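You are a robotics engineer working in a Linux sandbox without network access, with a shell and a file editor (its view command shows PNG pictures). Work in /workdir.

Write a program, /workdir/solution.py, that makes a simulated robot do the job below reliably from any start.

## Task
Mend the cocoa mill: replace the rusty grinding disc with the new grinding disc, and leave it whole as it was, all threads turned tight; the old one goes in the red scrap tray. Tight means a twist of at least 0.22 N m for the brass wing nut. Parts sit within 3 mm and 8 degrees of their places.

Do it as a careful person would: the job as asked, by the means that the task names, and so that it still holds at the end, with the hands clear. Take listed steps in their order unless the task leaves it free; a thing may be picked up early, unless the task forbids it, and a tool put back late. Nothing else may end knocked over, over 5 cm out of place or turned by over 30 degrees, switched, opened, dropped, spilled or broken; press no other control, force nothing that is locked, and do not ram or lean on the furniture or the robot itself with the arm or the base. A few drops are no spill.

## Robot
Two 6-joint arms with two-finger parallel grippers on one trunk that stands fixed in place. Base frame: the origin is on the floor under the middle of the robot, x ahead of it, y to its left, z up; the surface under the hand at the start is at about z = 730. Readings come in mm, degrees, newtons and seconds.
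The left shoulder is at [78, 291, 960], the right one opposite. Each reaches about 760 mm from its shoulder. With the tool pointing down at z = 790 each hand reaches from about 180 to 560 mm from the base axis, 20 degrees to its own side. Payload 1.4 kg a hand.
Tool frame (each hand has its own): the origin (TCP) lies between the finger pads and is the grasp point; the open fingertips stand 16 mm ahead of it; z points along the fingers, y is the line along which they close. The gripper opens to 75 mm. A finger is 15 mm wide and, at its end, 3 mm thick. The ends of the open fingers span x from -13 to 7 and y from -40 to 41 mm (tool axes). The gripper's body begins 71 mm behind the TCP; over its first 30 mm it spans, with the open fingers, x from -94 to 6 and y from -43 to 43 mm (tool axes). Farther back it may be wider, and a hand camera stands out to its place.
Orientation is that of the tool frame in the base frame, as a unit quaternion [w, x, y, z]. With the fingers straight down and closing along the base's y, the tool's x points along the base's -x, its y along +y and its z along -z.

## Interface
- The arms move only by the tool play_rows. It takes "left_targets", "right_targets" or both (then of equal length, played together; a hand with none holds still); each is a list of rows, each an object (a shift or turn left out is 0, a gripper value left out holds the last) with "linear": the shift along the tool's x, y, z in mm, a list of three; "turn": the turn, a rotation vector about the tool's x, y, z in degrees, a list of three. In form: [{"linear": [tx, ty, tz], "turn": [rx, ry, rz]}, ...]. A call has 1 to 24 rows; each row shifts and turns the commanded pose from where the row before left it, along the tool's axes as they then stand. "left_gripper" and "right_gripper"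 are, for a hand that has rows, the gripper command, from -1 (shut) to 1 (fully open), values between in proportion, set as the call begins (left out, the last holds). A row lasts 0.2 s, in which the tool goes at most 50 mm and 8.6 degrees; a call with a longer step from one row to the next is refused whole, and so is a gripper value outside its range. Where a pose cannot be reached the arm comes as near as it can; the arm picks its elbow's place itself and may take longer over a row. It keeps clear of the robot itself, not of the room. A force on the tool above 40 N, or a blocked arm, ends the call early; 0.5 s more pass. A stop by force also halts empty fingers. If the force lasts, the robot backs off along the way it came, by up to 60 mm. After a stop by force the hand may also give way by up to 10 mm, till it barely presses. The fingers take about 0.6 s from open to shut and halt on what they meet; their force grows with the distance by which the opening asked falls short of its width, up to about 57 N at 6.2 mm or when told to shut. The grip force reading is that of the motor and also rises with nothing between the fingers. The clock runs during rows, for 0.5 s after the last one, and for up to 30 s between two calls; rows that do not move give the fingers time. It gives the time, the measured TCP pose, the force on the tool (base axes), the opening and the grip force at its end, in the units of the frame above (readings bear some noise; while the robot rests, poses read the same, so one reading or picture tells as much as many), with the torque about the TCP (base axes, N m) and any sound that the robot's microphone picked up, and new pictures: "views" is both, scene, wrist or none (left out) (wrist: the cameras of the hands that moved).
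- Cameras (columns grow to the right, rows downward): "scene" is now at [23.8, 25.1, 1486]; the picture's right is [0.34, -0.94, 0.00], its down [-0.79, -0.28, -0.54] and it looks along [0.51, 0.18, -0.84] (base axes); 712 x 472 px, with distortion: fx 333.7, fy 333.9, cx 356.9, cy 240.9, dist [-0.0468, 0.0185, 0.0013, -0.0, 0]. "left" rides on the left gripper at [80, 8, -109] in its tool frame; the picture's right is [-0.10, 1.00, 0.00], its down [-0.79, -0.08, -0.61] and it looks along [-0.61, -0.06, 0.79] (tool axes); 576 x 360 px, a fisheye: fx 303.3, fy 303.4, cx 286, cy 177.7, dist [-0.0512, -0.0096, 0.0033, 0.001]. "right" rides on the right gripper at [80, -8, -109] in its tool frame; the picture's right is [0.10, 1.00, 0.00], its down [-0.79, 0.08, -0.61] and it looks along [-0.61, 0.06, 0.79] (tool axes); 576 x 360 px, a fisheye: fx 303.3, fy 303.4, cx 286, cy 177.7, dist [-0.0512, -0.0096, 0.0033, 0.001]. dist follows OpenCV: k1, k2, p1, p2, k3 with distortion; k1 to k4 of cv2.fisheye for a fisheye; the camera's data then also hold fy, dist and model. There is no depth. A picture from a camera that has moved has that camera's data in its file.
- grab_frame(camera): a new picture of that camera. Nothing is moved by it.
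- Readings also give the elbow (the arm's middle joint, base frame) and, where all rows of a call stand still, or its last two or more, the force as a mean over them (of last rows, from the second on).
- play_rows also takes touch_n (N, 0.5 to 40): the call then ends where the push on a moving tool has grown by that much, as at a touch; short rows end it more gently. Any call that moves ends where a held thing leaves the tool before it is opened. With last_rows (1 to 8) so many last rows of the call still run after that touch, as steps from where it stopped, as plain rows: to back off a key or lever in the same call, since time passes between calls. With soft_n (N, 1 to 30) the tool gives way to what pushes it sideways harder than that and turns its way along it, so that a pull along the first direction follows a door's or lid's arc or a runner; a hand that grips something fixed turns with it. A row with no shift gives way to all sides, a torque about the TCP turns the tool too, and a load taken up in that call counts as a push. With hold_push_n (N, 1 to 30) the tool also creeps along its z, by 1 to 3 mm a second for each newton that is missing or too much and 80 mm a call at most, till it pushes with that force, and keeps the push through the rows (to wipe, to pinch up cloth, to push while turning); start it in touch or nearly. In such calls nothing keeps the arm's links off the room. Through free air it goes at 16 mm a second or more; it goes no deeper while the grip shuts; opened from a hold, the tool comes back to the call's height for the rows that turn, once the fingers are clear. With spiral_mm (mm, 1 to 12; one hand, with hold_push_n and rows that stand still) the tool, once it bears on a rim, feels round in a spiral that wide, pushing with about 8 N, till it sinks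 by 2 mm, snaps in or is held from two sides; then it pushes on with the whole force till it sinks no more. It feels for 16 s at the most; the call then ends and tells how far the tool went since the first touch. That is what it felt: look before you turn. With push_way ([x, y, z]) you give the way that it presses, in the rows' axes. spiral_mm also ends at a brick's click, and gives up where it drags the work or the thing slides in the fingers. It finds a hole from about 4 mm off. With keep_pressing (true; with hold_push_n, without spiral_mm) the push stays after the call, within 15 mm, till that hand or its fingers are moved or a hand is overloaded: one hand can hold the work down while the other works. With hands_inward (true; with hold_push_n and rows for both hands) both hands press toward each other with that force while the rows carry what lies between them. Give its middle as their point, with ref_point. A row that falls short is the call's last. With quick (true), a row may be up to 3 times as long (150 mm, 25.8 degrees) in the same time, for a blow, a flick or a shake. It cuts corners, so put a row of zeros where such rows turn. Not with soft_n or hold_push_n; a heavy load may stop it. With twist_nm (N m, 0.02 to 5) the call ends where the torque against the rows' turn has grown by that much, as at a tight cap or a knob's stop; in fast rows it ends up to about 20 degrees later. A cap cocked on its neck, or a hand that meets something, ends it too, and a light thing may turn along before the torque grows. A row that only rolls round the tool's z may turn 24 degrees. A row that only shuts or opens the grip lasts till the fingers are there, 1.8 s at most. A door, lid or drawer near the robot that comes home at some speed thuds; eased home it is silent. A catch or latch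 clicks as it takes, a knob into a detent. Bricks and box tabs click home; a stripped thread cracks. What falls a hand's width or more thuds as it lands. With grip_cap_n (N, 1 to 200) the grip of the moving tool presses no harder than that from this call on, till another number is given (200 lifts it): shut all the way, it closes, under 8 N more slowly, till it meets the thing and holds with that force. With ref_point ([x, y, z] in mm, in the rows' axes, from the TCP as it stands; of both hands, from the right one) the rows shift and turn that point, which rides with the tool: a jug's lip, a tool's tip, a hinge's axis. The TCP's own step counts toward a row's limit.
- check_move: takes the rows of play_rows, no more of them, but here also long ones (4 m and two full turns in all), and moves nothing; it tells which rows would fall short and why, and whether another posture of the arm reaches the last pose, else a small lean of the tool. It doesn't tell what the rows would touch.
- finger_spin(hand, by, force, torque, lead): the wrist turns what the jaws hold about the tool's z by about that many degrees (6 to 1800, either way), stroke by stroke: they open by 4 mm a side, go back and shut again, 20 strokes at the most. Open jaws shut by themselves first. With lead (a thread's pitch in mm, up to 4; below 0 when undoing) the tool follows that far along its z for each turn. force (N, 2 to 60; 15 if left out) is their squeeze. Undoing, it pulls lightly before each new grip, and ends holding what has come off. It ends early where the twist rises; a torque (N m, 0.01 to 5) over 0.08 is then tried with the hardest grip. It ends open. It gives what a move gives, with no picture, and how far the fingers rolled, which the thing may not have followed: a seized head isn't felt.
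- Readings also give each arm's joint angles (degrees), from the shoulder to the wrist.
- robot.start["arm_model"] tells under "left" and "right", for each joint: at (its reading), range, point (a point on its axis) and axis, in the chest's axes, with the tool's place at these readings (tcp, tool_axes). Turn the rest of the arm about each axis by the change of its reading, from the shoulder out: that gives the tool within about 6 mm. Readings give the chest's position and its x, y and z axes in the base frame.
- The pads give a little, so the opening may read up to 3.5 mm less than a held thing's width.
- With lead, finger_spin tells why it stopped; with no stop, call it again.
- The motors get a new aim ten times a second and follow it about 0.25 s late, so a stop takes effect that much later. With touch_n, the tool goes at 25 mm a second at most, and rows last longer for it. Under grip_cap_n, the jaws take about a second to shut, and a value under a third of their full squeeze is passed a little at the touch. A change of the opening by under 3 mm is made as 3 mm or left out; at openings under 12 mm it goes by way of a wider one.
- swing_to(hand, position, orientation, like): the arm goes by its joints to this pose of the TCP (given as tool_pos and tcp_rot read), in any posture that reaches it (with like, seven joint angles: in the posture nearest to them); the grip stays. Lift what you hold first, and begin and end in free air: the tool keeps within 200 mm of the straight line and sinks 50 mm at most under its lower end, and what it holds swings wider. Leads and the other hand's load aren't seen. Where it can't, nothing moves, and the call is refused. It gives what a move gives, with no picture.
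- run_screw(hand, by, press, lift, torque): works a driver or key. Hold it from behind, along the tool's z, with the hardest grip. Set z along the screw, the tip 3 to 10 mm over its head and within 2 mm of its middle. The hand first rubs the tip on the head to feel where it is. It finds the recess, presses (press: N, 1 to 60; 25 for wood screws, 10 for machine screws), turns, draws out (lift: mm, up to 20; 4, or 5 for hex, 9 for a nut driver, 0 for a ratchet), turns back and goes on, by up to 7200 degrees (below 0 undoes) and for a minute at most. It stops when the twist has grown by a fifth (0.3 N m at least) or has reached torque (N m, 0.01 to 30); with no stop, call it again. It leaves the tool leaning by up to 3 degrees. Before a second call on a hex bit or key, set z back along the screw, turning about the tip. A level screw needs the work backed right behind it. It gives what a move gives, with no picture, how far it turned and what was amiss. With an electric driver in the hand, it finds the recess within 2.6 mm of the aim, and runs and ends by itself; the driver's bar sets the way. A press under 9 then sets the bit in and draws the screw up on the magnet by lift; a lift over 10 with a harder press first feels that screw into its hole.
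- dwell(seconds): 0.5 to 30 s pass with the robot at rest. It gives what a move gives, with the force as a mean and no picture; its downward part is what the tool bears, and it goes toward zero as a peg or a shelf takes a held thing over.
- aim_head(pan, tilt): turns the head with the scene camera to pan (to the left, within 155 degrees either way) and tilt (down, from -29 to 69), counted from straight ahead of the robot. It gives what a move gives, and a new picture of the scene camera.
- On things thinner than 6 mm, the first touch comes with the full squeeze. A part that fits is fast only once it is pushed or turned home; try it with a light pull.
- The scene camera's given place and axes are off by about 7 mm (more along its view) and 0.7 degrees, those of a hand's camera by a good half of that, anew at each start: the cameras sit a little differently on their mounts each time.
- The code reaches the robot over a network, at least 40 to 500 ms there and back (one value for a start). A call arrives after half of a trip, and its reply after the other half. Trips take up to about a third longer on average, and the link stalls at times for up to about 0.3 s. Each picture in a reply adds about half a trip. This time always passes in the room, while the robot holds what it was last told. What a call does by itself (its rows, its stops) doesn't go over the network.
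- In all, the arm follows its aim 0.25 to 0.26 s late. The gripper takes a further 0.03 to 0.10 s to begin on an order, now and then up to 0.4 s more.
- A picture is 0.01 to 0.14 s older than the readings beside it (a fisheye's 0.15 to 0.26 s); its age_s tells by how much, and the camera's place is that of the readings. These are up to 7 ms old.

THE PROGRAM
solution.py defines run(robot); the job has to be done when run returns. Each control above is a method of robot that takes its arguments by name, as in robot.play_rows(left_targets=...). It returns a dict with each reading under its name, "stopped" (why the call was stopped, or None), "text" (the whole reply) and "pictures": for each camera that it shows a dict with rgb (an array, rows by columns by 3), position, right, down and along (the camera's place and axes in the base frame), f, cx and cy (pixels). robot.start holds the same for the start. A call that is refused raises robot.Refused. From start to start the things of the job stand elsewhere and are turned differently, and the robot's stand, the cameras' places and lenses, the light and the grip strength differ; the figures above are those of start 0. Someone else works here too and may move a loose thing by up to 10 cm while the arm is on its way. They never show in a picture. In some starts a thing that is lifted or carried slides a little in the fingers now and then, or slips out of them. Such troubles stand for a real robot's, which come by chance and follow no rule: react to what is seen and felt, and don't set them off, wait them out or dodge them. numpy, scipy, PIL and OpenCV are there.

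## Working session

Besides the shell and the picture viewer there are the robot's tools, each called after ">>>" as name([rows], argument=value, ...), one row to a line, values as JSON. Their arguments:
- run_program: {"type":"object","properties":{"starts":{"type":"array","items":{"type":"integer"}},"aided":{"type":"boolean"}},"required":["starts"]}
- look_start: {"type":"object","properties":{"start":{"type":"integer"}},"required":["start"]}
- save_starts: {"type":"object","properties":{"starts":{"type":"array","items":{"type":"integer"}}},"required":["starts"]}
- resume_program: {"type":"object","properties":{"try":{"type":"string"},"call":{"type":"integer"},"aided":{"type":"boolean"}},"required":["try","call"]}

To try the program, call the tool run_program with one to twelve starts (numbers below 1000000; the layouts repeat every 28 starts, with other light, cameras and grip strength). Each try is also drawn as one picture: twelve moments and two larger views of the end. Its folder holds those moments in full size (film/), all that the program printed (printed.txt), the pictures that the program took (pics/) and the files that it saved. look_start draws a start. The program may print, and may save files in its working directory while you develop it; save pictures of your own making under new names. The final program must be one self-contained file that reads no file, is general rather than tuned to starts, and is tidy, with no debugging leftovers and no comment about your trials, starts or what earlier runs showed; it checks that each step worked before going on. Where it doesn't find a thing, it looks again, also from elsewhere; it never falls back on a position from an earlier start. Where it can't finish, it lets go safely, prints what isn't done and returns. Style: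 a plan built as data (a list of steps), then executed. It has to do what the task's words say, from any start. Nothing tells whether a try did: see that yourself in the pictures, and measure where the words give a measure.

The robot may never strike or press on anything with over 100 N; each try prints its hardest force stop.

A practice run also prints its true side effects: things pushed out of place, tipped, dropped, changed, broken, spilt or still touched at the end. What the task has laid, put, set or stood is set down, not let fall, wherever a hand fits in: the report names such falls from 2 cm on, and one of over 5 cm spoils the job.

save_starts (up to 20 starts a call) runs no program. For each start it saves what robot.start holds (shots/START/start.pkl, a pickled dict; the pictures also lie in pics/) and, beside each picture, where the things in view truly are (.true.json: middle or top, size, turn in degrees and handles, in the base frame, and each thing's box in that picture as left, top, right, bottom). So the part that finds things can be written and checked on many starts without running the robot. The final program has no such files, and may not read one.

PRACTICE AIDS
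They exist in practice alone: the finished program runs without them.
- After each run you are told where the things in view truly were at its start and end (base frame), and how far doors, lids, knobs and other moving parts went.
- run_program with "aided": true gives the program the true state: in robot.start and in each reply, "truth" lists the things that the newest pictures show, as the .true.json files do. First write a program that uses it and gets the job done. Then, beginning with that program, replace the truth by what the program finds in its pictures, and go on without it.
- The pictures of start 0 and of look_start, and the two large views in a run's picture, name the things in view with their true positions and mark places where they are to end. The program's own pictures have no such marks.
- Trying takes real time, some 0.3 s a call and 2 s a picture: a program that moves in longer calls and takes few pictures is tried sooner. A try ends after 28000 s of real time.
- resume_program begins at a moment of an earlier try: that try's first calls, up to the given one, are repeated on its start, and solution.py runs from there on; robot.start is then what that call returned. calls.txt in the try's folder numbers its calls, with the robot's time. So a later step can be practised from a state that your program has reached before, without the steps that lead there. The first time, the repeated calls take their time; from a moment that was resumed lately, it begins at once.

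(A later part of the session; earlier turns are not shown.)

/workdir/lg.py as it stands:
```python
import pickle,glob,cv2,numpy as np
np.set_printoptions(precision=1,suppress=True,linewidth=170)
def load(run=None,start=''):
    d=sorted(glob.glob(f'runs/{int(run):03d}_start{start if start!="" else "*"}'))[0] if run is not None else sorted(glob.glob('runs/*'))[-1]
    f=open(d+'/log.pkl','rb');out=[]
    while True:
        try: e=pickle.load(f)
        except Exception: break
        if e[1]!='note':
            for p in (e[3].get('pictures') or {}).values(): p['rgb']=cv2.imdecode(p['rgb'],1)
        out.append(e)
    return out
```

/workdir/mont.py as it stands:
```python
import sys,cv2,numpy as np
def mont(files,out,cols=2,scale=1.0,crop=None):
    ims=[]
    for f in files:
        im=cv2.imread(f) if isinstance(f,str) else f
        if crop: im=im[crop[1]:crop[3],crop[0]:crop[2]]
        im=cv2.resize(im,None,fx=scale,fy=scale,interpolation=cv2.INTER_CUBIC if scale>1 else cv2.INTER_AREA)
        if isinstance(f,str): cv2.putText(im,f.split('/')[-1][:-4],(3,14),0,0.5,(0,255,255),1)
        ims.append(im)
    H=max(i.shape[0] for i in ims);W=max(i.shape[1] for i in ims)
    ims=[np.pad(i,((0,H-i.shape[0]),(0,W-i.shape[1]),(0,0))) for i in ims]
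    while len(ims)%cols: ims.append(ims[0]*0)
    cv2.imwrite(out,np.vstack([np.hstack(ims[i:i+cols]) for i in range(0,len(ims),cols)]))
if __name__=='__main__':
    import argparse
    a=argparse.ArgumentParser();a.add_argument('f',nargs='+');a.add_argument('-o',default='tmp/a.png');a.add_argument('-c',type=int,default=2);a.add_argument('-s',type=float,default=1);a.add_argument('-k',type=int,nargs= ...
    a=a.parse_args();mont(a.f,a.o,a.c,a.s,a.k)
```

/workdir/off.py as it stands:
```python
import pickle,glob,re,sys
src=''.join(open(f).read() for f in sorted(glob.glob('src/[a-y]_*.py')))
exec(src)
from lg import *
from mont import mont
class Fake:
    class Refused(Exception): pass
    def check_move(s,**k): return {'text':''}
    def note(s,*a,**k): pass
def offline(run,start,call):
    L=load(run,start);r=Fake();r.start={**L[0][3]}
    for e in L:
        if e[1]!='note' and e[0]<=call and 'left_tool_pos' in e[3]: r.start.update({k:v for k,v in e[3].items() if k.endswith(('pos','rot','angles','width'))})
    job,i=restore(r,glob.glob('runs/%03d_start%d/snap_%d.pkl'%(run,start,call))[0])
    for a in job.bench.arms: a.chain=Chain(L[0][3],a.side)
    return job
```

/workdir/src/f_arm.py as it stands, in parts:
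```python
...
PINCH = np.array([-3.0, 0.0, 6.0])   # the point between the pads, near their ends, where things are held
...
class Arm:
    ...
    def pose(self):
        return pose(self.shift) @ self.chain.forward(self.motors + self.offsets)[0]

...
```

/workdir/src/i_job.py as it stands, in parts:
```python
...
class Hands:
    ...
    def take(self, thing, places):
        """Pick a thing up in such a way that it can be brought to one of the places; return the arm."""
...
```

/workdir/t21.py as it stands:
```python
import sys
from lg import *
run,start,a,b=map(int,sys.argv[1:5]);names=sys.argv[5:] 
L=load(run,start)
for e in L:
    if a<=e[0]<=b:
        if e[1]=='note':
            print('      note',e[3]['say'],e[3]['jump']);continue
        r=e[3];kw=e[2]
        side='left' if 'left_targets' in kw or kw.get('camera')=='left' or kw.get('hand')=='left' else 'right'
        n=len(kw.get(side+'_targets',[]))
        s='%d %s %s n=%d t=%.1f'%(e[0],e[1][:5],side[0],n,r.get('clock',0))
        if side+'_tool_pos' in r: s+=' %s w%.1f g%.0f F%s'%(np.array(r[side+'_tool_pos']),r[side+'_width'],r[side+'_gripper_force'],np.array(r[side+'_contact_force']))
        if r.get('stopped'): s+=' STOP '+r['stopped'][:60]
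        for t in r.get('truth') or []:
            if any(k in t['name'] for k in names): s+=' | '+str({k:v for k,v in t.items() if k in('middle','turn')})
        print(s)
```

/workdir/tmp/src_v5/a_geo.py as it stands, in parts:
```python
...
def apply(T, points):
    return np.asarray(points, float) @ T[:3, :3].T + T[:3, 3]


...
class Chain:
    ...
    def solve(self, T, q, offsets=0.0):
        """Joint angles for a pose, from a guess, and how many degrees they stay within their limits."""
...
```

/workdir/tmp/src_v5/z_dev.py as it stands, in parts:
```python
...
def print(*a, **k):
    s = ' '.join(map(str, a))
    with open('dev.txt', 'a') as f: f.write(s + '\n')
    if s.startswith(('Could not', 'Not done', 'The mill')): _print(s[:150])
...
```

```bash
cd /workdir; grep -v "review\|twist 0\|spot" runs/037_start27/dev.txt | cut -c1-130; echo; grep -B6 -A3 "Could not" runs/037_start14/dev.txt | cut -c1-130; for s in 27 14; do c=$(grep -A1 "Could not" runs/037_start$s/dev.txt | grep -o "[0-9]*$" | tail -1); python3 t21.py 37 $s $((c-10)) $c | cut -c1-110; done
```

```text
== step 0 find the mill, the scrap tray and the new disc call 0
== step 1 take off the first wing nut call 12
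  turning 14 left 15 4
  pull 162 foot 94.2 rise 2.7
  pull 175 foot 94.1 rise 2.0
  pull 186 foot 94.4 rise 2.2
  pull 199 foot 94.7 rise 1.8
  pull 212 foot 95.4 rise 2.1
  pull 225 foot 95.2 rise 1.9
  pull 238 foot 95.5 rise 1.8
  pull 251 foot 95.9 rise 2.2
  pull 264 foot 95.7 rise 2.2
  pull 275 foot 110.2 rise 13.1
 lowered first wing nut [-3.   2.9 -0. ] [-2.9  3.   2. ] tilt 0 lean 15
== step 2 take off the second wing nut call 288
  turning 293 right 10 0
Could not take off the second wing nut: the hand is far from where it should be
   at call 320
  turning 327 right 10 0
  pull 402 foot 95.0 rise 2.3
  pull 415 foot 96.7 rise 2.1
  pull 428 foot 96.9 rise 2.2
  pull 441 foot 97.8 rise 2.0
  pull 454 foot 110.8 rise 14.4
 lowered second wing nut [-0.6  4.4 -1.4] [-0.6  4.4  4.6] tilt 0 lean 7
== step 3 take off the bridge call 468
 take 475 bridge right swivel -31 (10,) [496.6 -39.8 796. ] 
 lowered bridge [0.4 0.9 2.2] [0.3 0.6 8.2] tilt 0 lean 11
== step 4 put the rusty disc in the scrap tray call 506
 take 526 rusty disc left swivel 0 (24,) [496.6 -39.8 776. ] 
 lowered rusty disc [ 0.4 -2.3  2.2] [ 0.3 -2.2  4.3] tilt 0 lean 25
== step 5 put the new disc on the spindle call 560
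 take 567 new disc right swivel 0 (10,) [ 405.1 -168.7  730. ] 
  591 offered [-0.2 -0.1 58. ] tilt [ 0.5 -0.2] yaw 60.2 F [ 0.8 -0.3  3.7] Tz -0.08
  593 turned [-0.4 -0.5 46.8] tilt [-0.1  0.2] yaw 56.6 F [2.3 0.6 3.8] Tz 0.17
  596 home [-0.4 -0.5 46.8] tilt [-0.   0.1] yaw 56.5 F [-2.7 -1.6  7.9] Tz 0.18
== step 6 put the bridge back call 600
 take 607 bridge right swivel -40 (10,) [318.1 -49.1 730. ] 
  639 offered [ 0.4 -0.6 84.8] tilt [-0.2 -0. ] yaw 0.1 F [ 3.1  0.2 -0.5] Tz -0.06
  645 home [ 0.4 -0.8 65.1] tilt [-0.1  1.1] yaw 0.1 F [5.9 4.7 8.3] Tz -0.09
== step 7 screw on the first wing nut call 649
 take 657 first wing nut left swivel 1 (17,) [373.1  -2.1 730. ] 
  685 offered [ 0.8 64.7 95.7] tilt [ 0.1 -0.4] yaw 17.5 F [ 5.4 -4.   8.6] Tz -0.04
  pull 688 foot 97.1 rise 2.5
  turning 693 left 10 0
  stop 854 -0.06 stopped in row 10 (left hand): the torque grew by the amount asked; th
The first wing nut bears a twist of 0.32 N m.
== step 8 screw on the second wing nut call 865
 take 872 second wing nut right swivel 43 (10,) [378.1 -70.9 730. ] 
  896 offered [ -0.5 -65.4  96.8] tilt [-0.2  0.2] yaw 114.6 F [2.9 2.2 8.1] Tz 0.04
  pull 900 foot 95.6 rise 3.1
  turning 905 right 10 0
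  stop 1050 -0.13 stopped in row 9 (right hand): the torque grew by the amount asked; th
The second wing nut bears a twist of 0.33 N m.
== step 9 check that the first wing nut is still tight call 1058
  turning 1058 left 15 4
The first wing nut bears a twist of 0.32 N m.
== step 10 draw back and look the work over call 1082
The mill is mended.

  pull 154 foot 111.2 rise 13.4
 lowered first wing nut [ 0.6 -0.9  1.3] [ 0.5 -0.9  3.3] tilt 0 lean 9
== step 2 take off the second wing nut call 167
  turning 172 right 10 0
  pull 246 foot 94.7 rise 1.2
  pull 257 foot 95.9 rise 1.2
Could not take off the second wing nut: the hand is far from where it should be
   at call 261
  review scrap tray 0.89
  review new disc 0.70
310 play_ r n=4 t=714.7 [492.1 -95.1 845.6] w63.9 g0 F[-7.1 -4.  -1.4]
311 play_ r n=16 t=718.9 [488.9 -93.  849.2] w63.9 g0 F[-6.3 -3.4 -0.4]
312 grab_ r n=0 t=0.0
      note 0.65/324 second wing nut 0.73 [-0.8  3.   0.2]
313 play_ r n=11 t=723.4 [488.1 -94.3 843.6] w63.9 g0 F[-0.6  0.2  2.8]
314 grab_ r n=0 t=0.0
      note 0.64/341 second wing nut 0.76 [-0.6 -0.6 -0.6]
315 play_ r n=4 t=726.7 [487.6 -94.7 840.7] w40.8 g54 F[-3.  -0.9  2.6]
316 play_ r n=24 t=732.6 [491.  -97.2 843.2] w40.8 g54 F[-5.7 -3.7 -3.5]
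317 play_ r n=5 t=734.6 [491.9 -96.2 842.6] w40.8 g54 F[-7.4 -3.3 -2.4]
318 play_ r n=4 t=736.6 [490.6 -96.8 843.2] w63.9 g0 F[-5.9 -3.7 -0.4]
319 play_ r n=14 t=740.4 [447.9 -93.9 838.2] w63.6 g0 F[-13.   -1.9  -0.4]
320 grab_ r n=0 t=0.0
      note 0.64/637 second wing nut 0.73 [-2.7  1.9 -1.1]
251 play_ r n=11 t=541.4 [ 487.  -200.5  844.3] w63.8 g0 F[1.  0.5 1.7]
252 grab_ r n=0 t=0.0
      note 0.63/337 second wing nut 0.74 [-0.2 -0.2  0.3]
253 play_ r n=4 t=544.1 [ 487.  -200.9  843.3] w40.9 g60 F[0.2 0.  3.8]
254 play_ r n=24 t=549.8 [ 491.  -206.8  844.4] w40.9 g60 F[-5.6 -0.8 -3.9]
255 play_ r n=7 t=551.8 [ 493.  -205.   843.9] w40.9 g60 F[-7.  -2.2 -0.6]
256 play_ r n=4 t=553.3 [ 491.9 -205.   845.1] w40.9 g60 F[ -6.1  -2.7 -11.8]
257 grab_ r n=0 t=0.0
      note 0.64/504 held 0.71 [ 2.8 -2.4  0.1]
258 play_ r n=3 t=555.5 [ 493.1 -205.   843.5] w40.9 g60 F[-0.8 -0.4  4.2]
259 play_ r n=4 t=557.2 [ 494.3 -204.8  839. ] w63.8 g0 F[ 0.5 -0.3  2.5]
260 play_ r n=16 t=561.1 [ 446.  -186.4  836.8] w63.6 g0 F[-11.4   0.6   0.1]
261 grab_ r n=0 t=0.0
      note 0.65/618 second wing nut 0.77 [-4.7  3.7 -0.4]
```

```bash
cd /workdir && cat > t37.py <<'E'
from off import *
np.set_printoptions(precision=1,suppress=True,linewidth=170)
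for start,call,snap in ((27,319,288),(14,260,167),(14,249,167)):
    job=offline(37,start,snap);arm=job.bench.arms[1];L=load(37,start)
    e=[e for e in L if e[0]==call and e[1]=='play_rows'][0]
    p=[x for x in L if x[0]==call-1 and x[1]=='play_rows'][0]
    arm.take(p[3]);T=arm.read;q=arm.motors
    print(start,call,{k:v for k,v in e[2].items() if 'targets' not in k},p[3]['right_joint angles'],'->',e[3]['right_joint angles'],e[3]['stopped'],e[3]['clock']-p[3]['clock'])
    print([l for l in e[3]['text'].split('\n') if not l.startswith(('left_','right_','chest','head','clock'))])
    for r in e[2]['right_targets']:
        T=T@pose(r['linear'],r['turn']);q,m=arm.chain.solve(T,q);print('  ',apply(T,PINCH),q,'%.0f'%m)
E
python3 t37.py
```

```text
27 319 {'quick': True} [27.2, 48.5, 0.0, 65.9, 63.2, 80.5, -90.0] -> [25.5, 48.2, 0.0, 67.9, 68.8, 98.5, 85.3] None 3.7999999999999545
["right joints allow a turn about the tool's z of: [30.0, -210.0]"]
   [487.3 -94.1 836.9] [ 27.   47.6  67.8  59.1  80.6 -73.3] 29
   [491.  -96.1 844.4] [ 26.6  46.4  68.3  56.3  82.  -58.3] 32
   [493.1 -98.8 844.6] [ 26.   46.2  68.7  53.8  83.7 -43.4] 34
   [494.1 -99.  844.8] [ 25.7  46.   69.   51.9  85.8 -28.8] 36
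   [494.9 -99.7 844.9] [ 25.4  45.9  69.3  50.6  88.4 -14.3] 37
   [ 495.7 -100.4  845.1] [25.  45.8 69.5 50.1 91.1  0.1] 38
   [ 493.8 -102.5  845. ] [24.7 45.7 69.6 50.8 93.9 14.4] 37
   [ 491.7 -104.6  846.2] [24.4 45.7 69.2 52.8 96.5 28.9] 35
   [ 492.6 -105.3  847.3] [24.1 45.7 69.  54.4 98.9 43.5] 34
   [ 498.  -104.   849.9] [ 23.9  46.2  67.4  56.7 100.7  58.3] 31
   [ 496.8 -105.1  846.3] [ 23.8  46.8  67.   59.5 102.   73.3] 29
   [ 494.1 -106.7  837.6] [ 23.7  48.1  66.6  62.5 102.6  88.5] 25
   [ 494.1 -106.7  837.6] [ 23.7  48.1  66.6  62.5 102.6  88.5] 25
   [ 494.1 -106.7  837.6] [ 23.7  48.1  66.6  62.5 102.6  88.5] 25
14 260 {'quick': True} [13.7, 44.4, 0.0, 74.0, 63.1, 78.6, -93.1] -> [12.3, 44.0, 0.0, 76.7, 68.3, 95.0, 83.0] None 3.8999999999999773
["right joints allow a turn about the tool's z of: [30.0, -210.0]"]
   [ 496.3 -204.4  839. ] [ 13.4  43.   75.3  59.4  79.5 -79.1] 29
   [ 497.8 -206.5  844.8] [ 13.2  42.   75.7  57.1  80.5 -66.2] 31
   [ 497.4 -208.5  844.9] [ 12.8  41.8  76.1  55.1  81.8 -53.5] 33
   [ 496.7 -209.4  845. ] [ 12.6  41.6  76.5  53.4  83.4 -40.8] 35
   [ 495.8 -209.8  845.2] [ 12.4  41.4  76.8  52.2  85.3 -28.3] 36
   [ 494.8 -210.2  845.3] [ 12.1  41.3  77.   51.4  87.4 -15.8] 37
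   [ 493.8 -210.2  845.5] [11.9 41.2 77.1 51.1 89.6 -3.4] 37
   [ 488.4 -210.9  845.6] [11.6 41.1 77.2 52.4 91.8  9. ] 36
   [ 486.2 -210.7  846.6] [11.4 41.1 77.  53.7 93.9 21.6] 34
   [ 487.4 -209.7  848.4] [11.2 41.1 76.5 55.  95.8 34.2] 33
   [ 491.4 -208.   850. ] [11.1 41.6 75.2 56.7 97.3 46.9] 31
   [ 490.8 -207.1  847.2] [11.  42.2 74.8 58.8 98.5 59.7] 29
   [ 488.7 -206.4  840.4] [10.9 43.4 74.3 61.2 99.3 72.7] 27
   [ 488.1 -205.4  839.1] [10.9 43.8 74.  63.7 99.5 85.8] 24
   [ 488.1 -205.4  839.1] [10.9 43.8 74.  63.7 99.5 85.8] 24
   [ 488.1 -205.4  839.1] [10.9 43.8 74.  63.7 99.5 85.8] 24
14 249 {'quick': True} [13.4, 44.0, 0.0, 74.3, 63.4, 78.4, -93.5] -> [11.9, 44.2, 0.0, 73.6, 64.6, 99.8, 85.3] None 3.8999999999999773
["right joints allow a turn about the tool's z of: [30.0, -210.0]"]
   [ 494.7 -206.2  848. ] [ 13.3  41.6  75.6  60.2  79.6 -79.4] 28
   [ 494.2 -207.6  848.1] [ 13.2  41.2  76.2  57.7  80.6 -66.4] 30
   [ 493.6 -208.3  848.2] [ 13.   40.9  76.8  55.5  81.9 -53.6] 32
   [ 492.9 -209.3  848.3] [ 12.8  40.7  77.2  53.7  83.6 -40.8] 34
   [ 492.3 -210.1  848.5] [ 12.6  40.5  77.5  52.4  85.6 -28.2] 36
   [ 491.5 -210.   848.6] [ 12.4  40.4  77.7  51.6  87.9 -15.7] 36
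   [ 491.4 -209.4  849.2] [12.2 40.4 77.6 51.4 90.2 -3.2] 37
   [ 486.8 -209.8  850. ] [12.1 40.7 76.9 53.3 92.5  9.3] 35
   [ 490.5 -208.2  849.2] [11.9 41.6 75.4 54.3 94.7 21.9] 34
   [ 488.2 -207.8  842.3] [11.7 42.8 75.  55.8 96.6 34.5] 32
   [ 487.9 -207.1  841.9] [11.6 43.2 74.4 57.8 98.3 47.3] 30
   [ 487.8 -206.2  842.1] [11.5 43.5 73.7 60.2 99.5 60.2] 28
   [ 488.  -205.5  842.3] [ 11.4  43.9  73.   62.8 100.3  73.1] 25
   [ 488.3 -204.7  842.5] [ 11.4  44.3  72.2  65.5 100.5  86.2] 22
   [ 488.3 -204.7  842.5] [ 11.4  44.3  72.2  65.5 100.5  86.2] 22
   [ 488.3 -204.7  842.5] [ 11.4  44.3  72.2  65.5 100.5  86.2] 22
```

```bash
cd /workdir && ls && wc -l src/*.py && cat src/i_job.py
```

```text
__pycache__
ba.py
build.sh
hv.py
lg.py
mdl.py
mont.py
off.py
pics
res.sh
runs
shots
solution.py
src
start0
sub.py
t1.py
t10.py
t11.py
t12.py
t13.py
t14.py
t15.py
t16.py
t17.py
t18.py
t19.py
t2.py
t20.py
t21.py
t22.py
t23.py
t24.py
t25.py
t26.py
t27.py
t28.py
t29.py
t3.py
t30.py
t31.py
t32.py
t33.py
t34.py
t35.py
t36.py
t37.py
t4.py
t5.py
t6.py
t7.py
t8.py
t9.py
tab.py
tmp
   100 src/a_geo.py
    54 src/b_cam.py
   100 src/c_shape.py
   136 src/d_fit.py
    67 src/e_models.py
   227 src/f_arm.py
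   168 src/g_view.py
   589 src/h_bench.py
   522 src/i_job.py
    47 src/w_run.py
    44 src/x1.py
     8 src/x10.py
    17 src/x11.py
    10 src/x12.py
    55 src/x2.py
    55 src/x3.py
    35 src/x4.py
    40 src/x5.py
     6 src/x6.py
    18 src/x7.py
    25 src/x8.py
    18 src/x9.py
    31 src/xdev.py
    26 src/y_dev.py
    27 src/z_dev.py
  2425 total


TWIST = 0.32    # N m beyond the wrist's own friction to which the nuts are turned; the task asks for 0.22


class Turning:
    """How a wing nut on its stud is turned: by the wing tips, in strokes of half a turn; way is 1 to undo it, else -1.

    On a far stud the hand has to be rolled away from the shoulder, and is rolled over midway."""

    def __init__(self, arms, nut, stud, way):
        self.nut, self.way = nut, way
        point = stud + UP * (nut.pinch + 10)

        def merit(arm, lean, roll):
            poses = [hand_at(point, arm.bearing(point) + 90 * side, lean, -side * roll) for side in (-1, 0, 1)]
            distance = np.linalg.norm(point[:2] - arm.chain.base[:2])
            return min(12, *map(arm.room, poses)) - abs(lean - 10) / 10 - distance / 20 - 3 * bool(roll) - roll / 2

        options = itertools.product(arms, (5, 10, 15, 20), (0, 4, 8, 12))
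        self.arm, self.lean, self.roll = max(options, key=lambda option: merit(*option))

    def stroke(self):
        """The grip for the nut as it now stands, and the swivel at which that stroke ends."""
        bearing, way = self.arm.bearing(self.nut.pose[:3, 3]), self.way
        swivel = wrap(heading(self.nut.pose) - bearing + 10 * way, 180) - 10 * way
        if self.roll and swivel * way < -10:
            return (bearing + swivel, self.lean, way * self.roll), 15 * way
        return (bearing + swivel, self.lean, -way * self.roll), 90 * way


class Hands:
    """Ways of handling the things on the bench."""

    def __init__(self, bench):
        self.bench = bench

    def look(self, arm, thing=None):
        if not self.bench.look(arm, thing):
            if thing:
                thing.lost = True
            raise Trouble(f"the {thing.name if thing else 'mill'} is not to be seen where it was")

    def foot(self, arm):
        """Where the foot of what the hand holds is, in the mill's frame."""
        return (inv(self.bench.mill.pose) @ arm.pose @ arm.holds.in_hand)[:3, 3]

    def settle(self, arm, goal, thing=None, within=1.0, rounds=4, least=0):
        """Look and trim till the hand is at the pose that goal() gives."""
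        for done in range(rounds + 1):
            self.look(arm, thing)
            if arm.holds and not arm.hold_seen:
                raise Trouble(f"the {arm.holds.name} is not in the hand as it should be")
            T = goal()
            points = apply(arm.holds.in_hand, arm.holds.holes) if arm.holds else PINCH + [(0, 20, 0), (0, -20, 0)]
            miss = np.linalg.norm((apply(T, points) - apply(arm.pose, points)) * (1, 1, 0.4), axis=1).max()
            print('   settle', self.bench.robot.n, '%.1f' % miss, arm.pinch - apply(T, PINCH), rotvec(arm.pose[:3, :3] @ T[:3, :3].T)) if VERBOSE else 0  #dev
            if miss > 15:
                raise Trouble("the hand is far from where it should be")
            if (miss < within and done >= least) or done == rounds:
                return
            arm.trim(T)

    def approach(self, arm, thing, grip):
        """Bring the open fingers round a thing."""
        def at(height):
            return over(thing.grip_pose(*grip), height)

        arm.grip(thing.opening, 2)
        planned = at(0)
        for _ in range(4):
            self.bench.travel(arm, at(45))
            self.look(arm, thing)
            change = inv(planned) @ at(0)
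            if np.linalg.norm(change[:3, 3]) > 25 or np.linalg.norm(rotvec(change[:3, :3])) > 20:
                raise Trouble(f"the {thing.name} has been moved")
            if np.linalg.norm((arm.pinch - apply(at(45), PINCH))[:2]) < 15:
                break
        if thing.upturned:
            self.settle(arm, lambda: at(34), thing, within=2.5, rounds=3)
            for height in (12, 0, 0):
                arm.move(pose(apply(at(height), PINCH) - arm.pinch) @ arm.goal, pace=4, rest=2, free=False)
                self.look(arm, thing)
                print('  rim', self.bench.robot.n, (inv(at(0)) @ arm.pose)[:3, 3], arm.force, thing.pose[:3, 3], slant(thing.pose[:3, 2]))  #dev
            return
        arm.move(at(40), at(14), pace=10)
        self.settle(arm, lambda: at(14), thing, within=4, rounds=1)
        height = 4 * thing.flat
        arm.move(at(height), pace=4, rest=2)
        self.settle(arm, lambda: at(height), thing, within=1.5, rounds=3)
        if thing.flat:
            arm.trim(at(height), 13)
            self.look(arm, thing)
            print('  flat', self.bench.robot.n, arm.pinch - apply(at(0), PINCH), 'tips', apply(arm.pose, FINGERTIP)[:, 2].min() - TABLE_Z, 'nut', apply(thing.pose, thing.points)[:, 2].min() - TABLE_Z)  #dev

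    def close_on(self, arm, thing):
        arm.grip(0)
        grasp = thing.grasp(arm.pose)
        if abs(arm.width - thing.width_in(grasp)) > 4:
            thing.lost = True
            raise Trouble(f"the fingers have missed the {thing.name}")
        arm.holds, thing.in_hand, thing.askew = thing, inv(grasp), False

    def let_go(self, arm):
        thing = arm.holds
        T = arm.pose @ thing.in_hand
        thing.pose = pose(thing.pose[:3, 3], (0, 0, heading(T))) if thing.mounted else T
        arm.holds, thing.in_hand, arm.load = None, None, 0.0
        arm.grip(thing.opening)

    def release(self, arm):
        """Let the support take over the weight, open and draw back."""
        arm.load = 0.0
        arm.move(raised(arm.pose, -1), free=False)
        self.let_go(arm)
        arm.move(over(arm.goal, 45), pace=10)

    def lift(self, arm, height):
        """Raise what the hand holds straight up."""
        thing, start = arm.holds, arm.pose
        arm.goal, arm.load, thing.mounted = start, thing.weight, False
        arm.move(raised(start, height), pace=5, rest=2, free=False)
        if arm.miss[2] < -20:
            raise Trouble(f"the {thing.name} does not come away")
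        self.bench.look(arm)

    def take(self, thing, places):
        """Pick a thing up in such a way that it can be brought to one of the places; return the arm."""
        bench = self.bench
        bench.chart()
        route = bench.route(thing, places)
        detour = bench.free_places if thing.askew else bench.shared_places
        way = route or bench.route(thing, detour, any_grasp=True) or bench.route(thing, bench.any_places, any_grasp=True)
        if way is None:
            raise Trouble(f"there is no way to take the {thing.name}")
        arm, grip = way
        print(' take', self.bench.robot.n, thing.name, arm.side, 'swivel %.0f' % arm.swivel(thing.grip_pose(*grip)), grip[1:], thing.pose[:3, 3], 'askew %.0f' % slant(thing.pose[:3, 2]) if thing.askew else '')  #dev
        thing.failed.append(thing.grip_pose(*grip))
        self.approach(arm, thing, grip)
        self.close_on(arm, thing)
        self.lift(arm, 45 if thing.mounted else 25)
        thing.failed.clear()
        if route is None:
            self.lower(arm, self.carry(arm, detour, 35))
            raise Trouble(f"the {thing.name} had to be set down for a better grasp")
        return arm

    def carry(self, arm, places, height):
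        """Bring what the hand holds to a height over the first of the places that will do; return that."""
        thing = arm.holds
        place = self.bench.place_for(arm, thing, inv(thing.in_hand), places)
        if place is None:
            raise Trouble(f"there is no place for the {thing.name}")
        self.bench.travel(arm, raised(place, height) @ inv(thing.in_hand))
        return place

    def press_down(self, arm, farthest, step=4.0, lag=4.5):
        """Go down in steps till the hand stays behind, as it does when something bears it."""
        before = arm.miss[2]
        for _ in range(int(farthest / step)):
            arm.move(raised(arm.goal, -step), pace=3, free=False)
            if arm.miss[2] - before > lag:
                return
        raise Trouble(f"nothing bears the {arm.holds.name}")

    def lower(self, arm, place):
        """Set what the hand holds down on a place, feeling for it, and let go."""
        thing = arm.holds
        self.bench.look(arm)
        arm.move(raised(place, 25) @ inv(thing.in_hand), raised(place, 10) @ inv(thing.in_hand), pace=6, free=False)
        self.press_down(arm, 52)
        print(' lowered', thing.name, (arm.pose @ thing.in_hand)[:3, 3] - place[:3, 3], arm.miss, 'tilt %.0f lean %.0f' % (slant(place[:3, 2]), slant(-arm.pose[:3, 2])))  #dev
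        if arm.hold_seen and (arm.pose @ thing.in_hand)[2, 3] > place[2, 3] + 11:
            self.bench.bare[np.linalg.norm(GRID - place[:2, 3], axis=-1) < 40] = False
            raise Trouble(f"something lies where the {thing.name} was to go")
        self.release(arm)
        thing.pose, thing.slack = level(thing.pose, apply(place, thing.points)[:, 2].min()), 4.0
        if slant(place[:3, 2]) > 10 or thing.upturned or not arm.hold_seen:
            thing.lost = True
            self.bench.hunt(thing)
        else:
            self.look(arm, thing)

    def set_aside(self, arm):
        self.lower(arm, self.carry(arm, self.bench.any_places, 35))

    def slide(self, disc, point):
        """Hook a corner of the shut fingertips into the hole of an upturned disc, and draw it to a point."""
        arm = self.bench.nearest_arm(point)

        def at(height):
            T = hand_at(point, arm.bearing(point), 28)
            return pose(disc.pose[:3, 3] + UP * height - apply(T, FINGERTIP[0])) @ T

        arm.grip(0)
        self.bench.travel(arm, at(45))
        self.look(arm, disc)
        arm.move(at(12), pace=10, rest=2)
        self.settle(arm, lambda: at(5), disc, within=1.5, rounds=3)
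        arm.trim(at(5), 16)
        way = (point - disc.pose[:3, 3]) * (1, 1, 0)
        end = arm.pinch + way + 4 * unit(way)
        for _ in range(4):
            arm.move(pose((end - arm.pinch) * (0.7, 0.7, 0)) @ arm.goal, pace=3, free=False)
        arm.goal = arm.pose
        arm.move(raised(arm.goal, 50), pace=10, free=False)
        arm.grip(FULL_OPENING)
        disc.pose, disc.lost = pose(way) @ disc.pose, True
        self.bench.hunt(disc)

    def offer(self, arm, seat, entry):
        """Line what the hand holds up with its seat, and bring it down over the height at which it enters."""
        thing = arm.holds

        def at(height):
            return raised(seat, TABLE_Z + height - seat[2, 3]) @ inv(thing.in_hand)

        if self.foot(arm)[2] > entry + 30:
            self.look(arm)
            height = max(entry + 15, STUD_TOP - 10)
            arm.move(raised(at(height), arm.pose[2, 3] - at(height)[2, 3]), at(height), pace=6)
        self.look(arm)
        arm.move(at(entry + 12), at(entry + 5), pace=4, rest=2)
        self.settle(arm, lambda: at(entry + 5), within=0.9, rounds=5, least=1)
        arm.trim(at(entry + 5), 13)
        self.look(arm)
        self.report(arm, 'offered', False)  #dev

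    def leave(self, arm, seat):
        """Let go of a part that is on its seat, and see that it stays there."""
        thing = arm.holds
        thing.pose, thing.mounted = seat, True
        self.release(arm)
        self.look(arm, thing)

    def report(self, arm, tag, look=True):  #dev
        if look: self.bench.look(arm)  #dev
        P = inv(self.bench.mill.pose) @ arm.pose @ arm.holds.in_hand  #dev
        print(' ', self.bench.robot.n, tag, P[:3, 3], 'tilt', rotvec(P[:3, :3] @ rot((0, 0, -heading(P))))[:2], 'yaw %.1f' % heading(P), 'F', arm.force, 'Tz %.2f' % arm.torque[2])  #dev

    # Wing nuts

    @staticmethod
    def sweep(arm, centre, angle, rise=0.0, **options):
        """Turn the hand about the upright through centre."""
        start, n = arm.goal, int(abs(angle) / 30) + 1
        arm.move(*[raised(turned(start, centre, angle * t), rise * t) for t in np.arange(1, n + 1) / n], **options)

    def seize(self, nut, way):
        """Take a nut on its stud by the wing tips; return the way of turning it and the swivel at the stroke's end."""
        turning = Turning(self.bench.arms, nut, on_table(nut.pose[:2, 3], STUD_TOP), way)
        print('  turning', self.bench.robot.n, turning.arm.side, turning.lean, turning.roll)  #dev
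        for other in self.bench.arms:
            if other is not turning.arm:
                self.bench.rest(other)
        grip, end = turning.stroke()
        self.approach(turning.arm, nut, grip)
        self.close_on(turning.arm, nut)
        return turning, end

    def regrip(self, turning):
        """Let go of a nut on its stud, turn back and take it again; return the swivel at the stroke's end."""
        arm, nut = turning.arm, turning.nut
        self.let_go(arm)
        arm.goal = arm.pose
        grip, end = turning.stroke()
        back = arm.swivel(nut.grip_pose(*grip)) - arm.swivel(arm.goal)
        self.sweep(arm, nut.pose[:3, 3], back, 2, turn_pace=15, quick=True, rest=2)
        if turning.roll:
            arm.move(pose(arm.pinch - apply(nut.grip_pose(*grip), PINCH)) @ nut.grip_pose(*grip), turn_pace=4)
        self.settle(arm, lambda: nut.grip_pose(*grip), nut, within=2, rounds=2)
        self.close_on(arm, nut)
        arm.goal = nut.grip_pose(*grip)
        return end

    def on_thread(self, arm):
        """Try by a light pull whether the thread holds the nut in the hand."""
        arm.goal = arm.pose
        before = arm.pinch[2]  #dev
        arm.move(raised(arm.goal, 18), pace=10, rest=2, free=False)
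        rise = arm.pinch[2] - before  #dev
        self.bench.look(arm)
        print('  pull', self.bench.robot.n, 'foot %.1f rise %.1f' % (self.foot(arm)[2], rise))  #dev
        if self.foot(arm)[2] > STUD_TOP + 5:
            return False
        arm.move(raised(arm.goal, -18), pace=10, free=False)
        return True

    def unscrew(self, nut):
        """Turn a nut off its stud and set it aside."""
        self.bench.chart()
        turning, end = self.seize(nut, 1)
        arm = turning.arm
        for _ in range(40):
            self.sweep(arm, nut.pose[:3, 3], max(0, end - arm.swivel(arm.goal)), 0.6, free=False)
            if nut.pose[2, 3] - TABLE_Z > STUD_TOP - 3.5 and not self.on_thread(arm):
                self.lift(arm, 20)
                return self.set_aside(arm)
            end = self.regrip(turning)
        raise Trouble(f"the {nut.name} does not come off")

    @staticmethod
    def twist(arm):
        """The torque on a nut: the reading less the wrist's own friction, which shows while the nut runs free."""
        return arm.torque[2] - np.median([0.12, *arm.idle_twists])

    def tightening_stroke(self, arm, nut, end):
        """Turn a nut till the hand's swivel is end, in small steps where it resists; say if it is tight."""
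        wary_until = arm.swivel(arm.pose) - 2
        while arm.swivel(arm.goal) > end + 2:
            if self.twist(arm) > 0.08 or arm.swivel(arm.pose) > wary_until:
                self.sweep(arm, nut.pose[:3, 3], -1.5, free=False)
            else:
                angle = min(45, arm.swivel(arm.goal) - end)
                try:
                    self.sweep(arm, nut.pose[:3, 3], -angle, turn_pace=3.5, free=False, twist_nm=0.15)
                    arm.idle_twists.append(arm.torque[2])
                except Trouble as stop:
                    print('  stop', self.bench.robot.n, '%.2f' % arm.torque[2], str(stop)[:70])  #dev
                    if "torque" not in str(stop):
                        raise
                    wary_until = arm.swivel(arm.pose) - 4
            if nut.width - arm.width > 4:
                raise Trouble(f"the fingers have slipped on the {nut.name}")
            first = self.twist(arm)
            print('  twist %.2f at %.1f' % (first, arm.swivel(arm.pose))) if first > 0.15 else 0  #dev
            if first > TWIST:
                arm.grip(0, 2)
                if first + self.twist(arm) > 2 * TWIST:
                    print(f"The {nut.name} bears a twist of {(first + self.twist(arm)) / 2:.2f} N m.")
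                    return True
        return False

    def screw_on(self, nut):
        turning, end = self.seize(nut, -1)
        for _ in range(40):
            if self.tightening_stroke(turning.arm, nut, end):
                self.release(turning.arm)
                return self.look(turning.arm, nut)
            end = self.regrip(turning)
        raise Trouble(f"the {nut.name} does not get tight")

    def clear(self, arm):
        """After a mishap: set down what the hand still holds, open it and draw back."""
        thing = arm.holds
        if thing:
            arm.grip(0, 3)
            if abs(arm.width - thing.width_in(inv(thing.in_hand))) > 4:
                self.let_go(arm)
                thing.lost = True
            elif thing.mounted:
                self.release(arm)
            else:
                self.lift(arm, 15)
                self.set_aside(arm)
        if arm.width < 45:
            arm.grip(60)
        self.bench.rest(arm)

    def abandon(self, arm):
        """Set what the hand holds down on the spot."""
        if arm.holds and not arm.holds.mounted:
            self.press_down(arm, arm.pinch[2] - TABLE_Z + 20)
        if arm.holds:
            self.release(arm)


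class Job:
    """The steps of mending the mill. Each takes up from whatever state a mishap has left."""

    def __init__(self, robot):
        self.bench = Bench(robot)
        self.hands = Hands(self.bench)

    def survey(self):
        bench = self.bench
        seats = {bench.old: (0, STONE_TOP), bench.bridge: (0, POST_TOP),
                 bench.nuts[0]: (STUD_Y, BAR_TOP), bench.nuts[1]: (-STUD_Y, BAR_TOP)}
        if bench.mill.pose is None:
            bench.mill.shell = sum((placed(part.solids, pose((0, *seat))) for part, seat in seats.items()), MILL)
            bench.find(bench.mill)
        for part, seat in seats.items():
            part.pose, part.mounted = bench.at(*seat), True
        bench.chart()
        bench.find(bench.tray)
        bench.find(bench.new)

    def take_off_nut(self, number):
        nut = self.bench.nuts[number]
        if nut.mounted:
            self.hands.unscrew(nut)
        elif self.bench.in_the_way(nut):
            self.hands.set_aside(self.hands.take(nut, self.bench.free_places))

    def take_off_bridge(self):
        if self.bench.in_the_way(self.bench.bridge):
            self.hands.set_aside(self.hands.take(self.bench.bridge, self.bench.free_places))

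    def scrap_old_disc(self):
        bench, hands = self.bench, self.hands

        def in_tray(arm, thing, grasp):
            point = bench.tray.pose[:3, 3] + UP * TRAY_FLOOR
            return [[bench.facing(arm, grasp, point, swivel)] for swivel in (0, -30, 30, -60, 60)]

        for _ in range(2):
            if bench.scrapped() and bench.old.upturned and not bench.in_tray(bench.old.pose, 11):
                hands.slide(bench.old, bench.tray.pose[:3, 3])
        if not bench.scrapped():
            arm = hands.take(bench.old, in_tray)
            hands.carry(arm, in_tray, 60)
            hands.look(arm, bench.tray)
            hands.carry(arm, in_tray, 45)
            hands.look(arm, bench.tray)
            hands.lower(arm, hands.carry(arm, in_tray, 40))
        if not bench.scrapped():
            raise Trouble("the rusty disc is not in the tray")

    def fit_new_disc(self):
        """The square hole cannot be seen from above, so the disc is turned on the spindle's tip till it drops."""
        bench, hands, disc = self.bench, self.hands, self.bench.new
        centre = bench.at(0, STONE_TOP)[:3, 3]

        def on_spindle(arm, thing, grasp):
            return [[bench.facing(arm, grasp, centre, swivel) for swivel in (50, 0, -52)]]

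        def on_tip():
            foot = hands.foot(arm)
            return foot[2] > SPINDLE_TOP - 5 and np.linalg.norm(foot[:2]) < 2.2

        if bench.seated(disc, STONE_TOP):
            return
        arm = hands.take(disc, on_spindle)
        seat, begun_at = hands.carry(arm, on_spindle, STUD_TOP + 18 - STONE_TOP), 50
        for _ in range(7):
            hands.offer(arm, seat, SPINDLE_TOP)
            arm.load = 0.0
            while on_tip() and arm.swivel(arm.goal) > -50:
                hands.sweep(arm, centre, -4, turn_pace=1.5, free=False)
                if not on_tip():
                    hands.look(arm)
            hands.report(arm, 'turned', False)  #dev
            if hands.foot(arm)[2] <= SPINDLE_TOP - 5:
                arm.goal = arm.pose
                hands.press_down(arm, 36, 6, 8)
                hands.look(arm)
                hands.report(arm, 'home', False)  #dev
                if hands.foot(arm)[2] < STONE_TOP + 3:
                    return hands.leave(arm, seat)
            begun_at = min(arm.swivel(arm.pose) + 6, begun_at - 2) if arm.swivel(arm.pose) > -45 else 50
            arm.goal, arm.load = arm.pose, disc.weight
            arm.move(raised(arm.goal, SPINDLE_TOP + 14 - hands.foot(arm)[2]), pace=5, free=False)
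            seat = bench.facing(arm, inv(disc.in_hand), centre, begun_at)
            hands.sweep(arm, centre, wrap(heading(seat @ inv(disc.in_hand)) - heading(arm.goal)), free=False)
        raise Trouble("the new disc does not go onto the spindle")

    def fit_bridge(self):
        bench, hands, bridge = self.bench, self.hands, self.bench.bridge

        def on_posts(arm, thing, grasp):
            return [[bench.at(0, POST_TOP, yaw)] for yaw in (0, 180)]

        if bench.seated(bridge, POST_TOP):
            return
        arm = hands.take(bridge, on_posts)
        seat = hands.carry(arm, on_posts, STUD_TOP + 25 - POST_TOP)
        for _ in range(6):
            hands.offer(arm, seat, STUD_TOP)
            if hands.foot(arm)[2] < STUD_TOP - 2.5:
                hands.press_down(arm, 56, 7, 10)
                hands.look(arm)
                hands.report(arm, 'home', False)  #dev
                if hands.foot(arm)[2] < POST_TOP + 2.5:
                    return hands.leave(arm, seat)
            arm.goal = arm.pose
            arm.move(raised(arm.goal, STUD_TOP + 14 - hands.foot(arm)[2]), pace=5, free=False)
        raise Trouble("the bridge does not go onto the studs")

    def start_nut(self, nut, y):
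        bench, hands = self.bench, self.hands
        tip = bench.at(y, STUD_TOP)[:3, 3]
        turner = Turning(bench.arms, nut, tip, -1).arm

        def on_stud(arm, thing, grasp):
            spans = (90, 70, 50) if arm is turner else (90,)
            return [[bench.facing(arm, grasp, tip, side * span) for side in (1, 0, -1)] for span in spans]

        arm = hands.take(nut, on_stud)
        seat = hands.carry(arm, on_stud, 32)
        span = arm.swivel(seat @ inv(nut.in_hand))
        for _ in range(6):
            hands.offer(arm, seat, STUD_TOP)
            if np.linalg.norm(hands.foot(arm)[:2] - (0, y)) < 2.2:
                hands.sweep(arm, tip, -2 * span, turn_pace=5, free=False)
                if hands.on_thread(arm):
                    return hands.leave(arm, raised(seat, -1))
            arm.goal = arm.pose
            arm.move(raised(arm.goal, 14), pace=5, free=False)
            hands.sweep(arm, tip, span - arm.swivel(arm.goal), free=False)
        raise Trouble(f"the {nut.name} does not catch the thread")

    def fit_nut(self, number):
        nut = self.bench.nuts[number]
        if not nut.mounted:
            self.start_nut(nut, (STUD_Y, -STUD_Y)[number])
        self.hands.screw_on(nut)
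        if not self.bench.seated(nut, BAR_TOP):
            self.hands.unscrew(nut)
            raise Trouble(f"the {nut.name} got tight above the bridge")

    def stand_clear(self):
        self.bench.review()
        if not self.bench.scrapped():
            self.scrap_old_disc()
            self.bench.head_view()

    def recover(self):
        """Empty the hands, and see anew where the loose things are."""
        for arm in self.bench.arms:
            self.hands.clear(arm)
        if self.bench.mill.pose is not None:
            self.bench.review()
```

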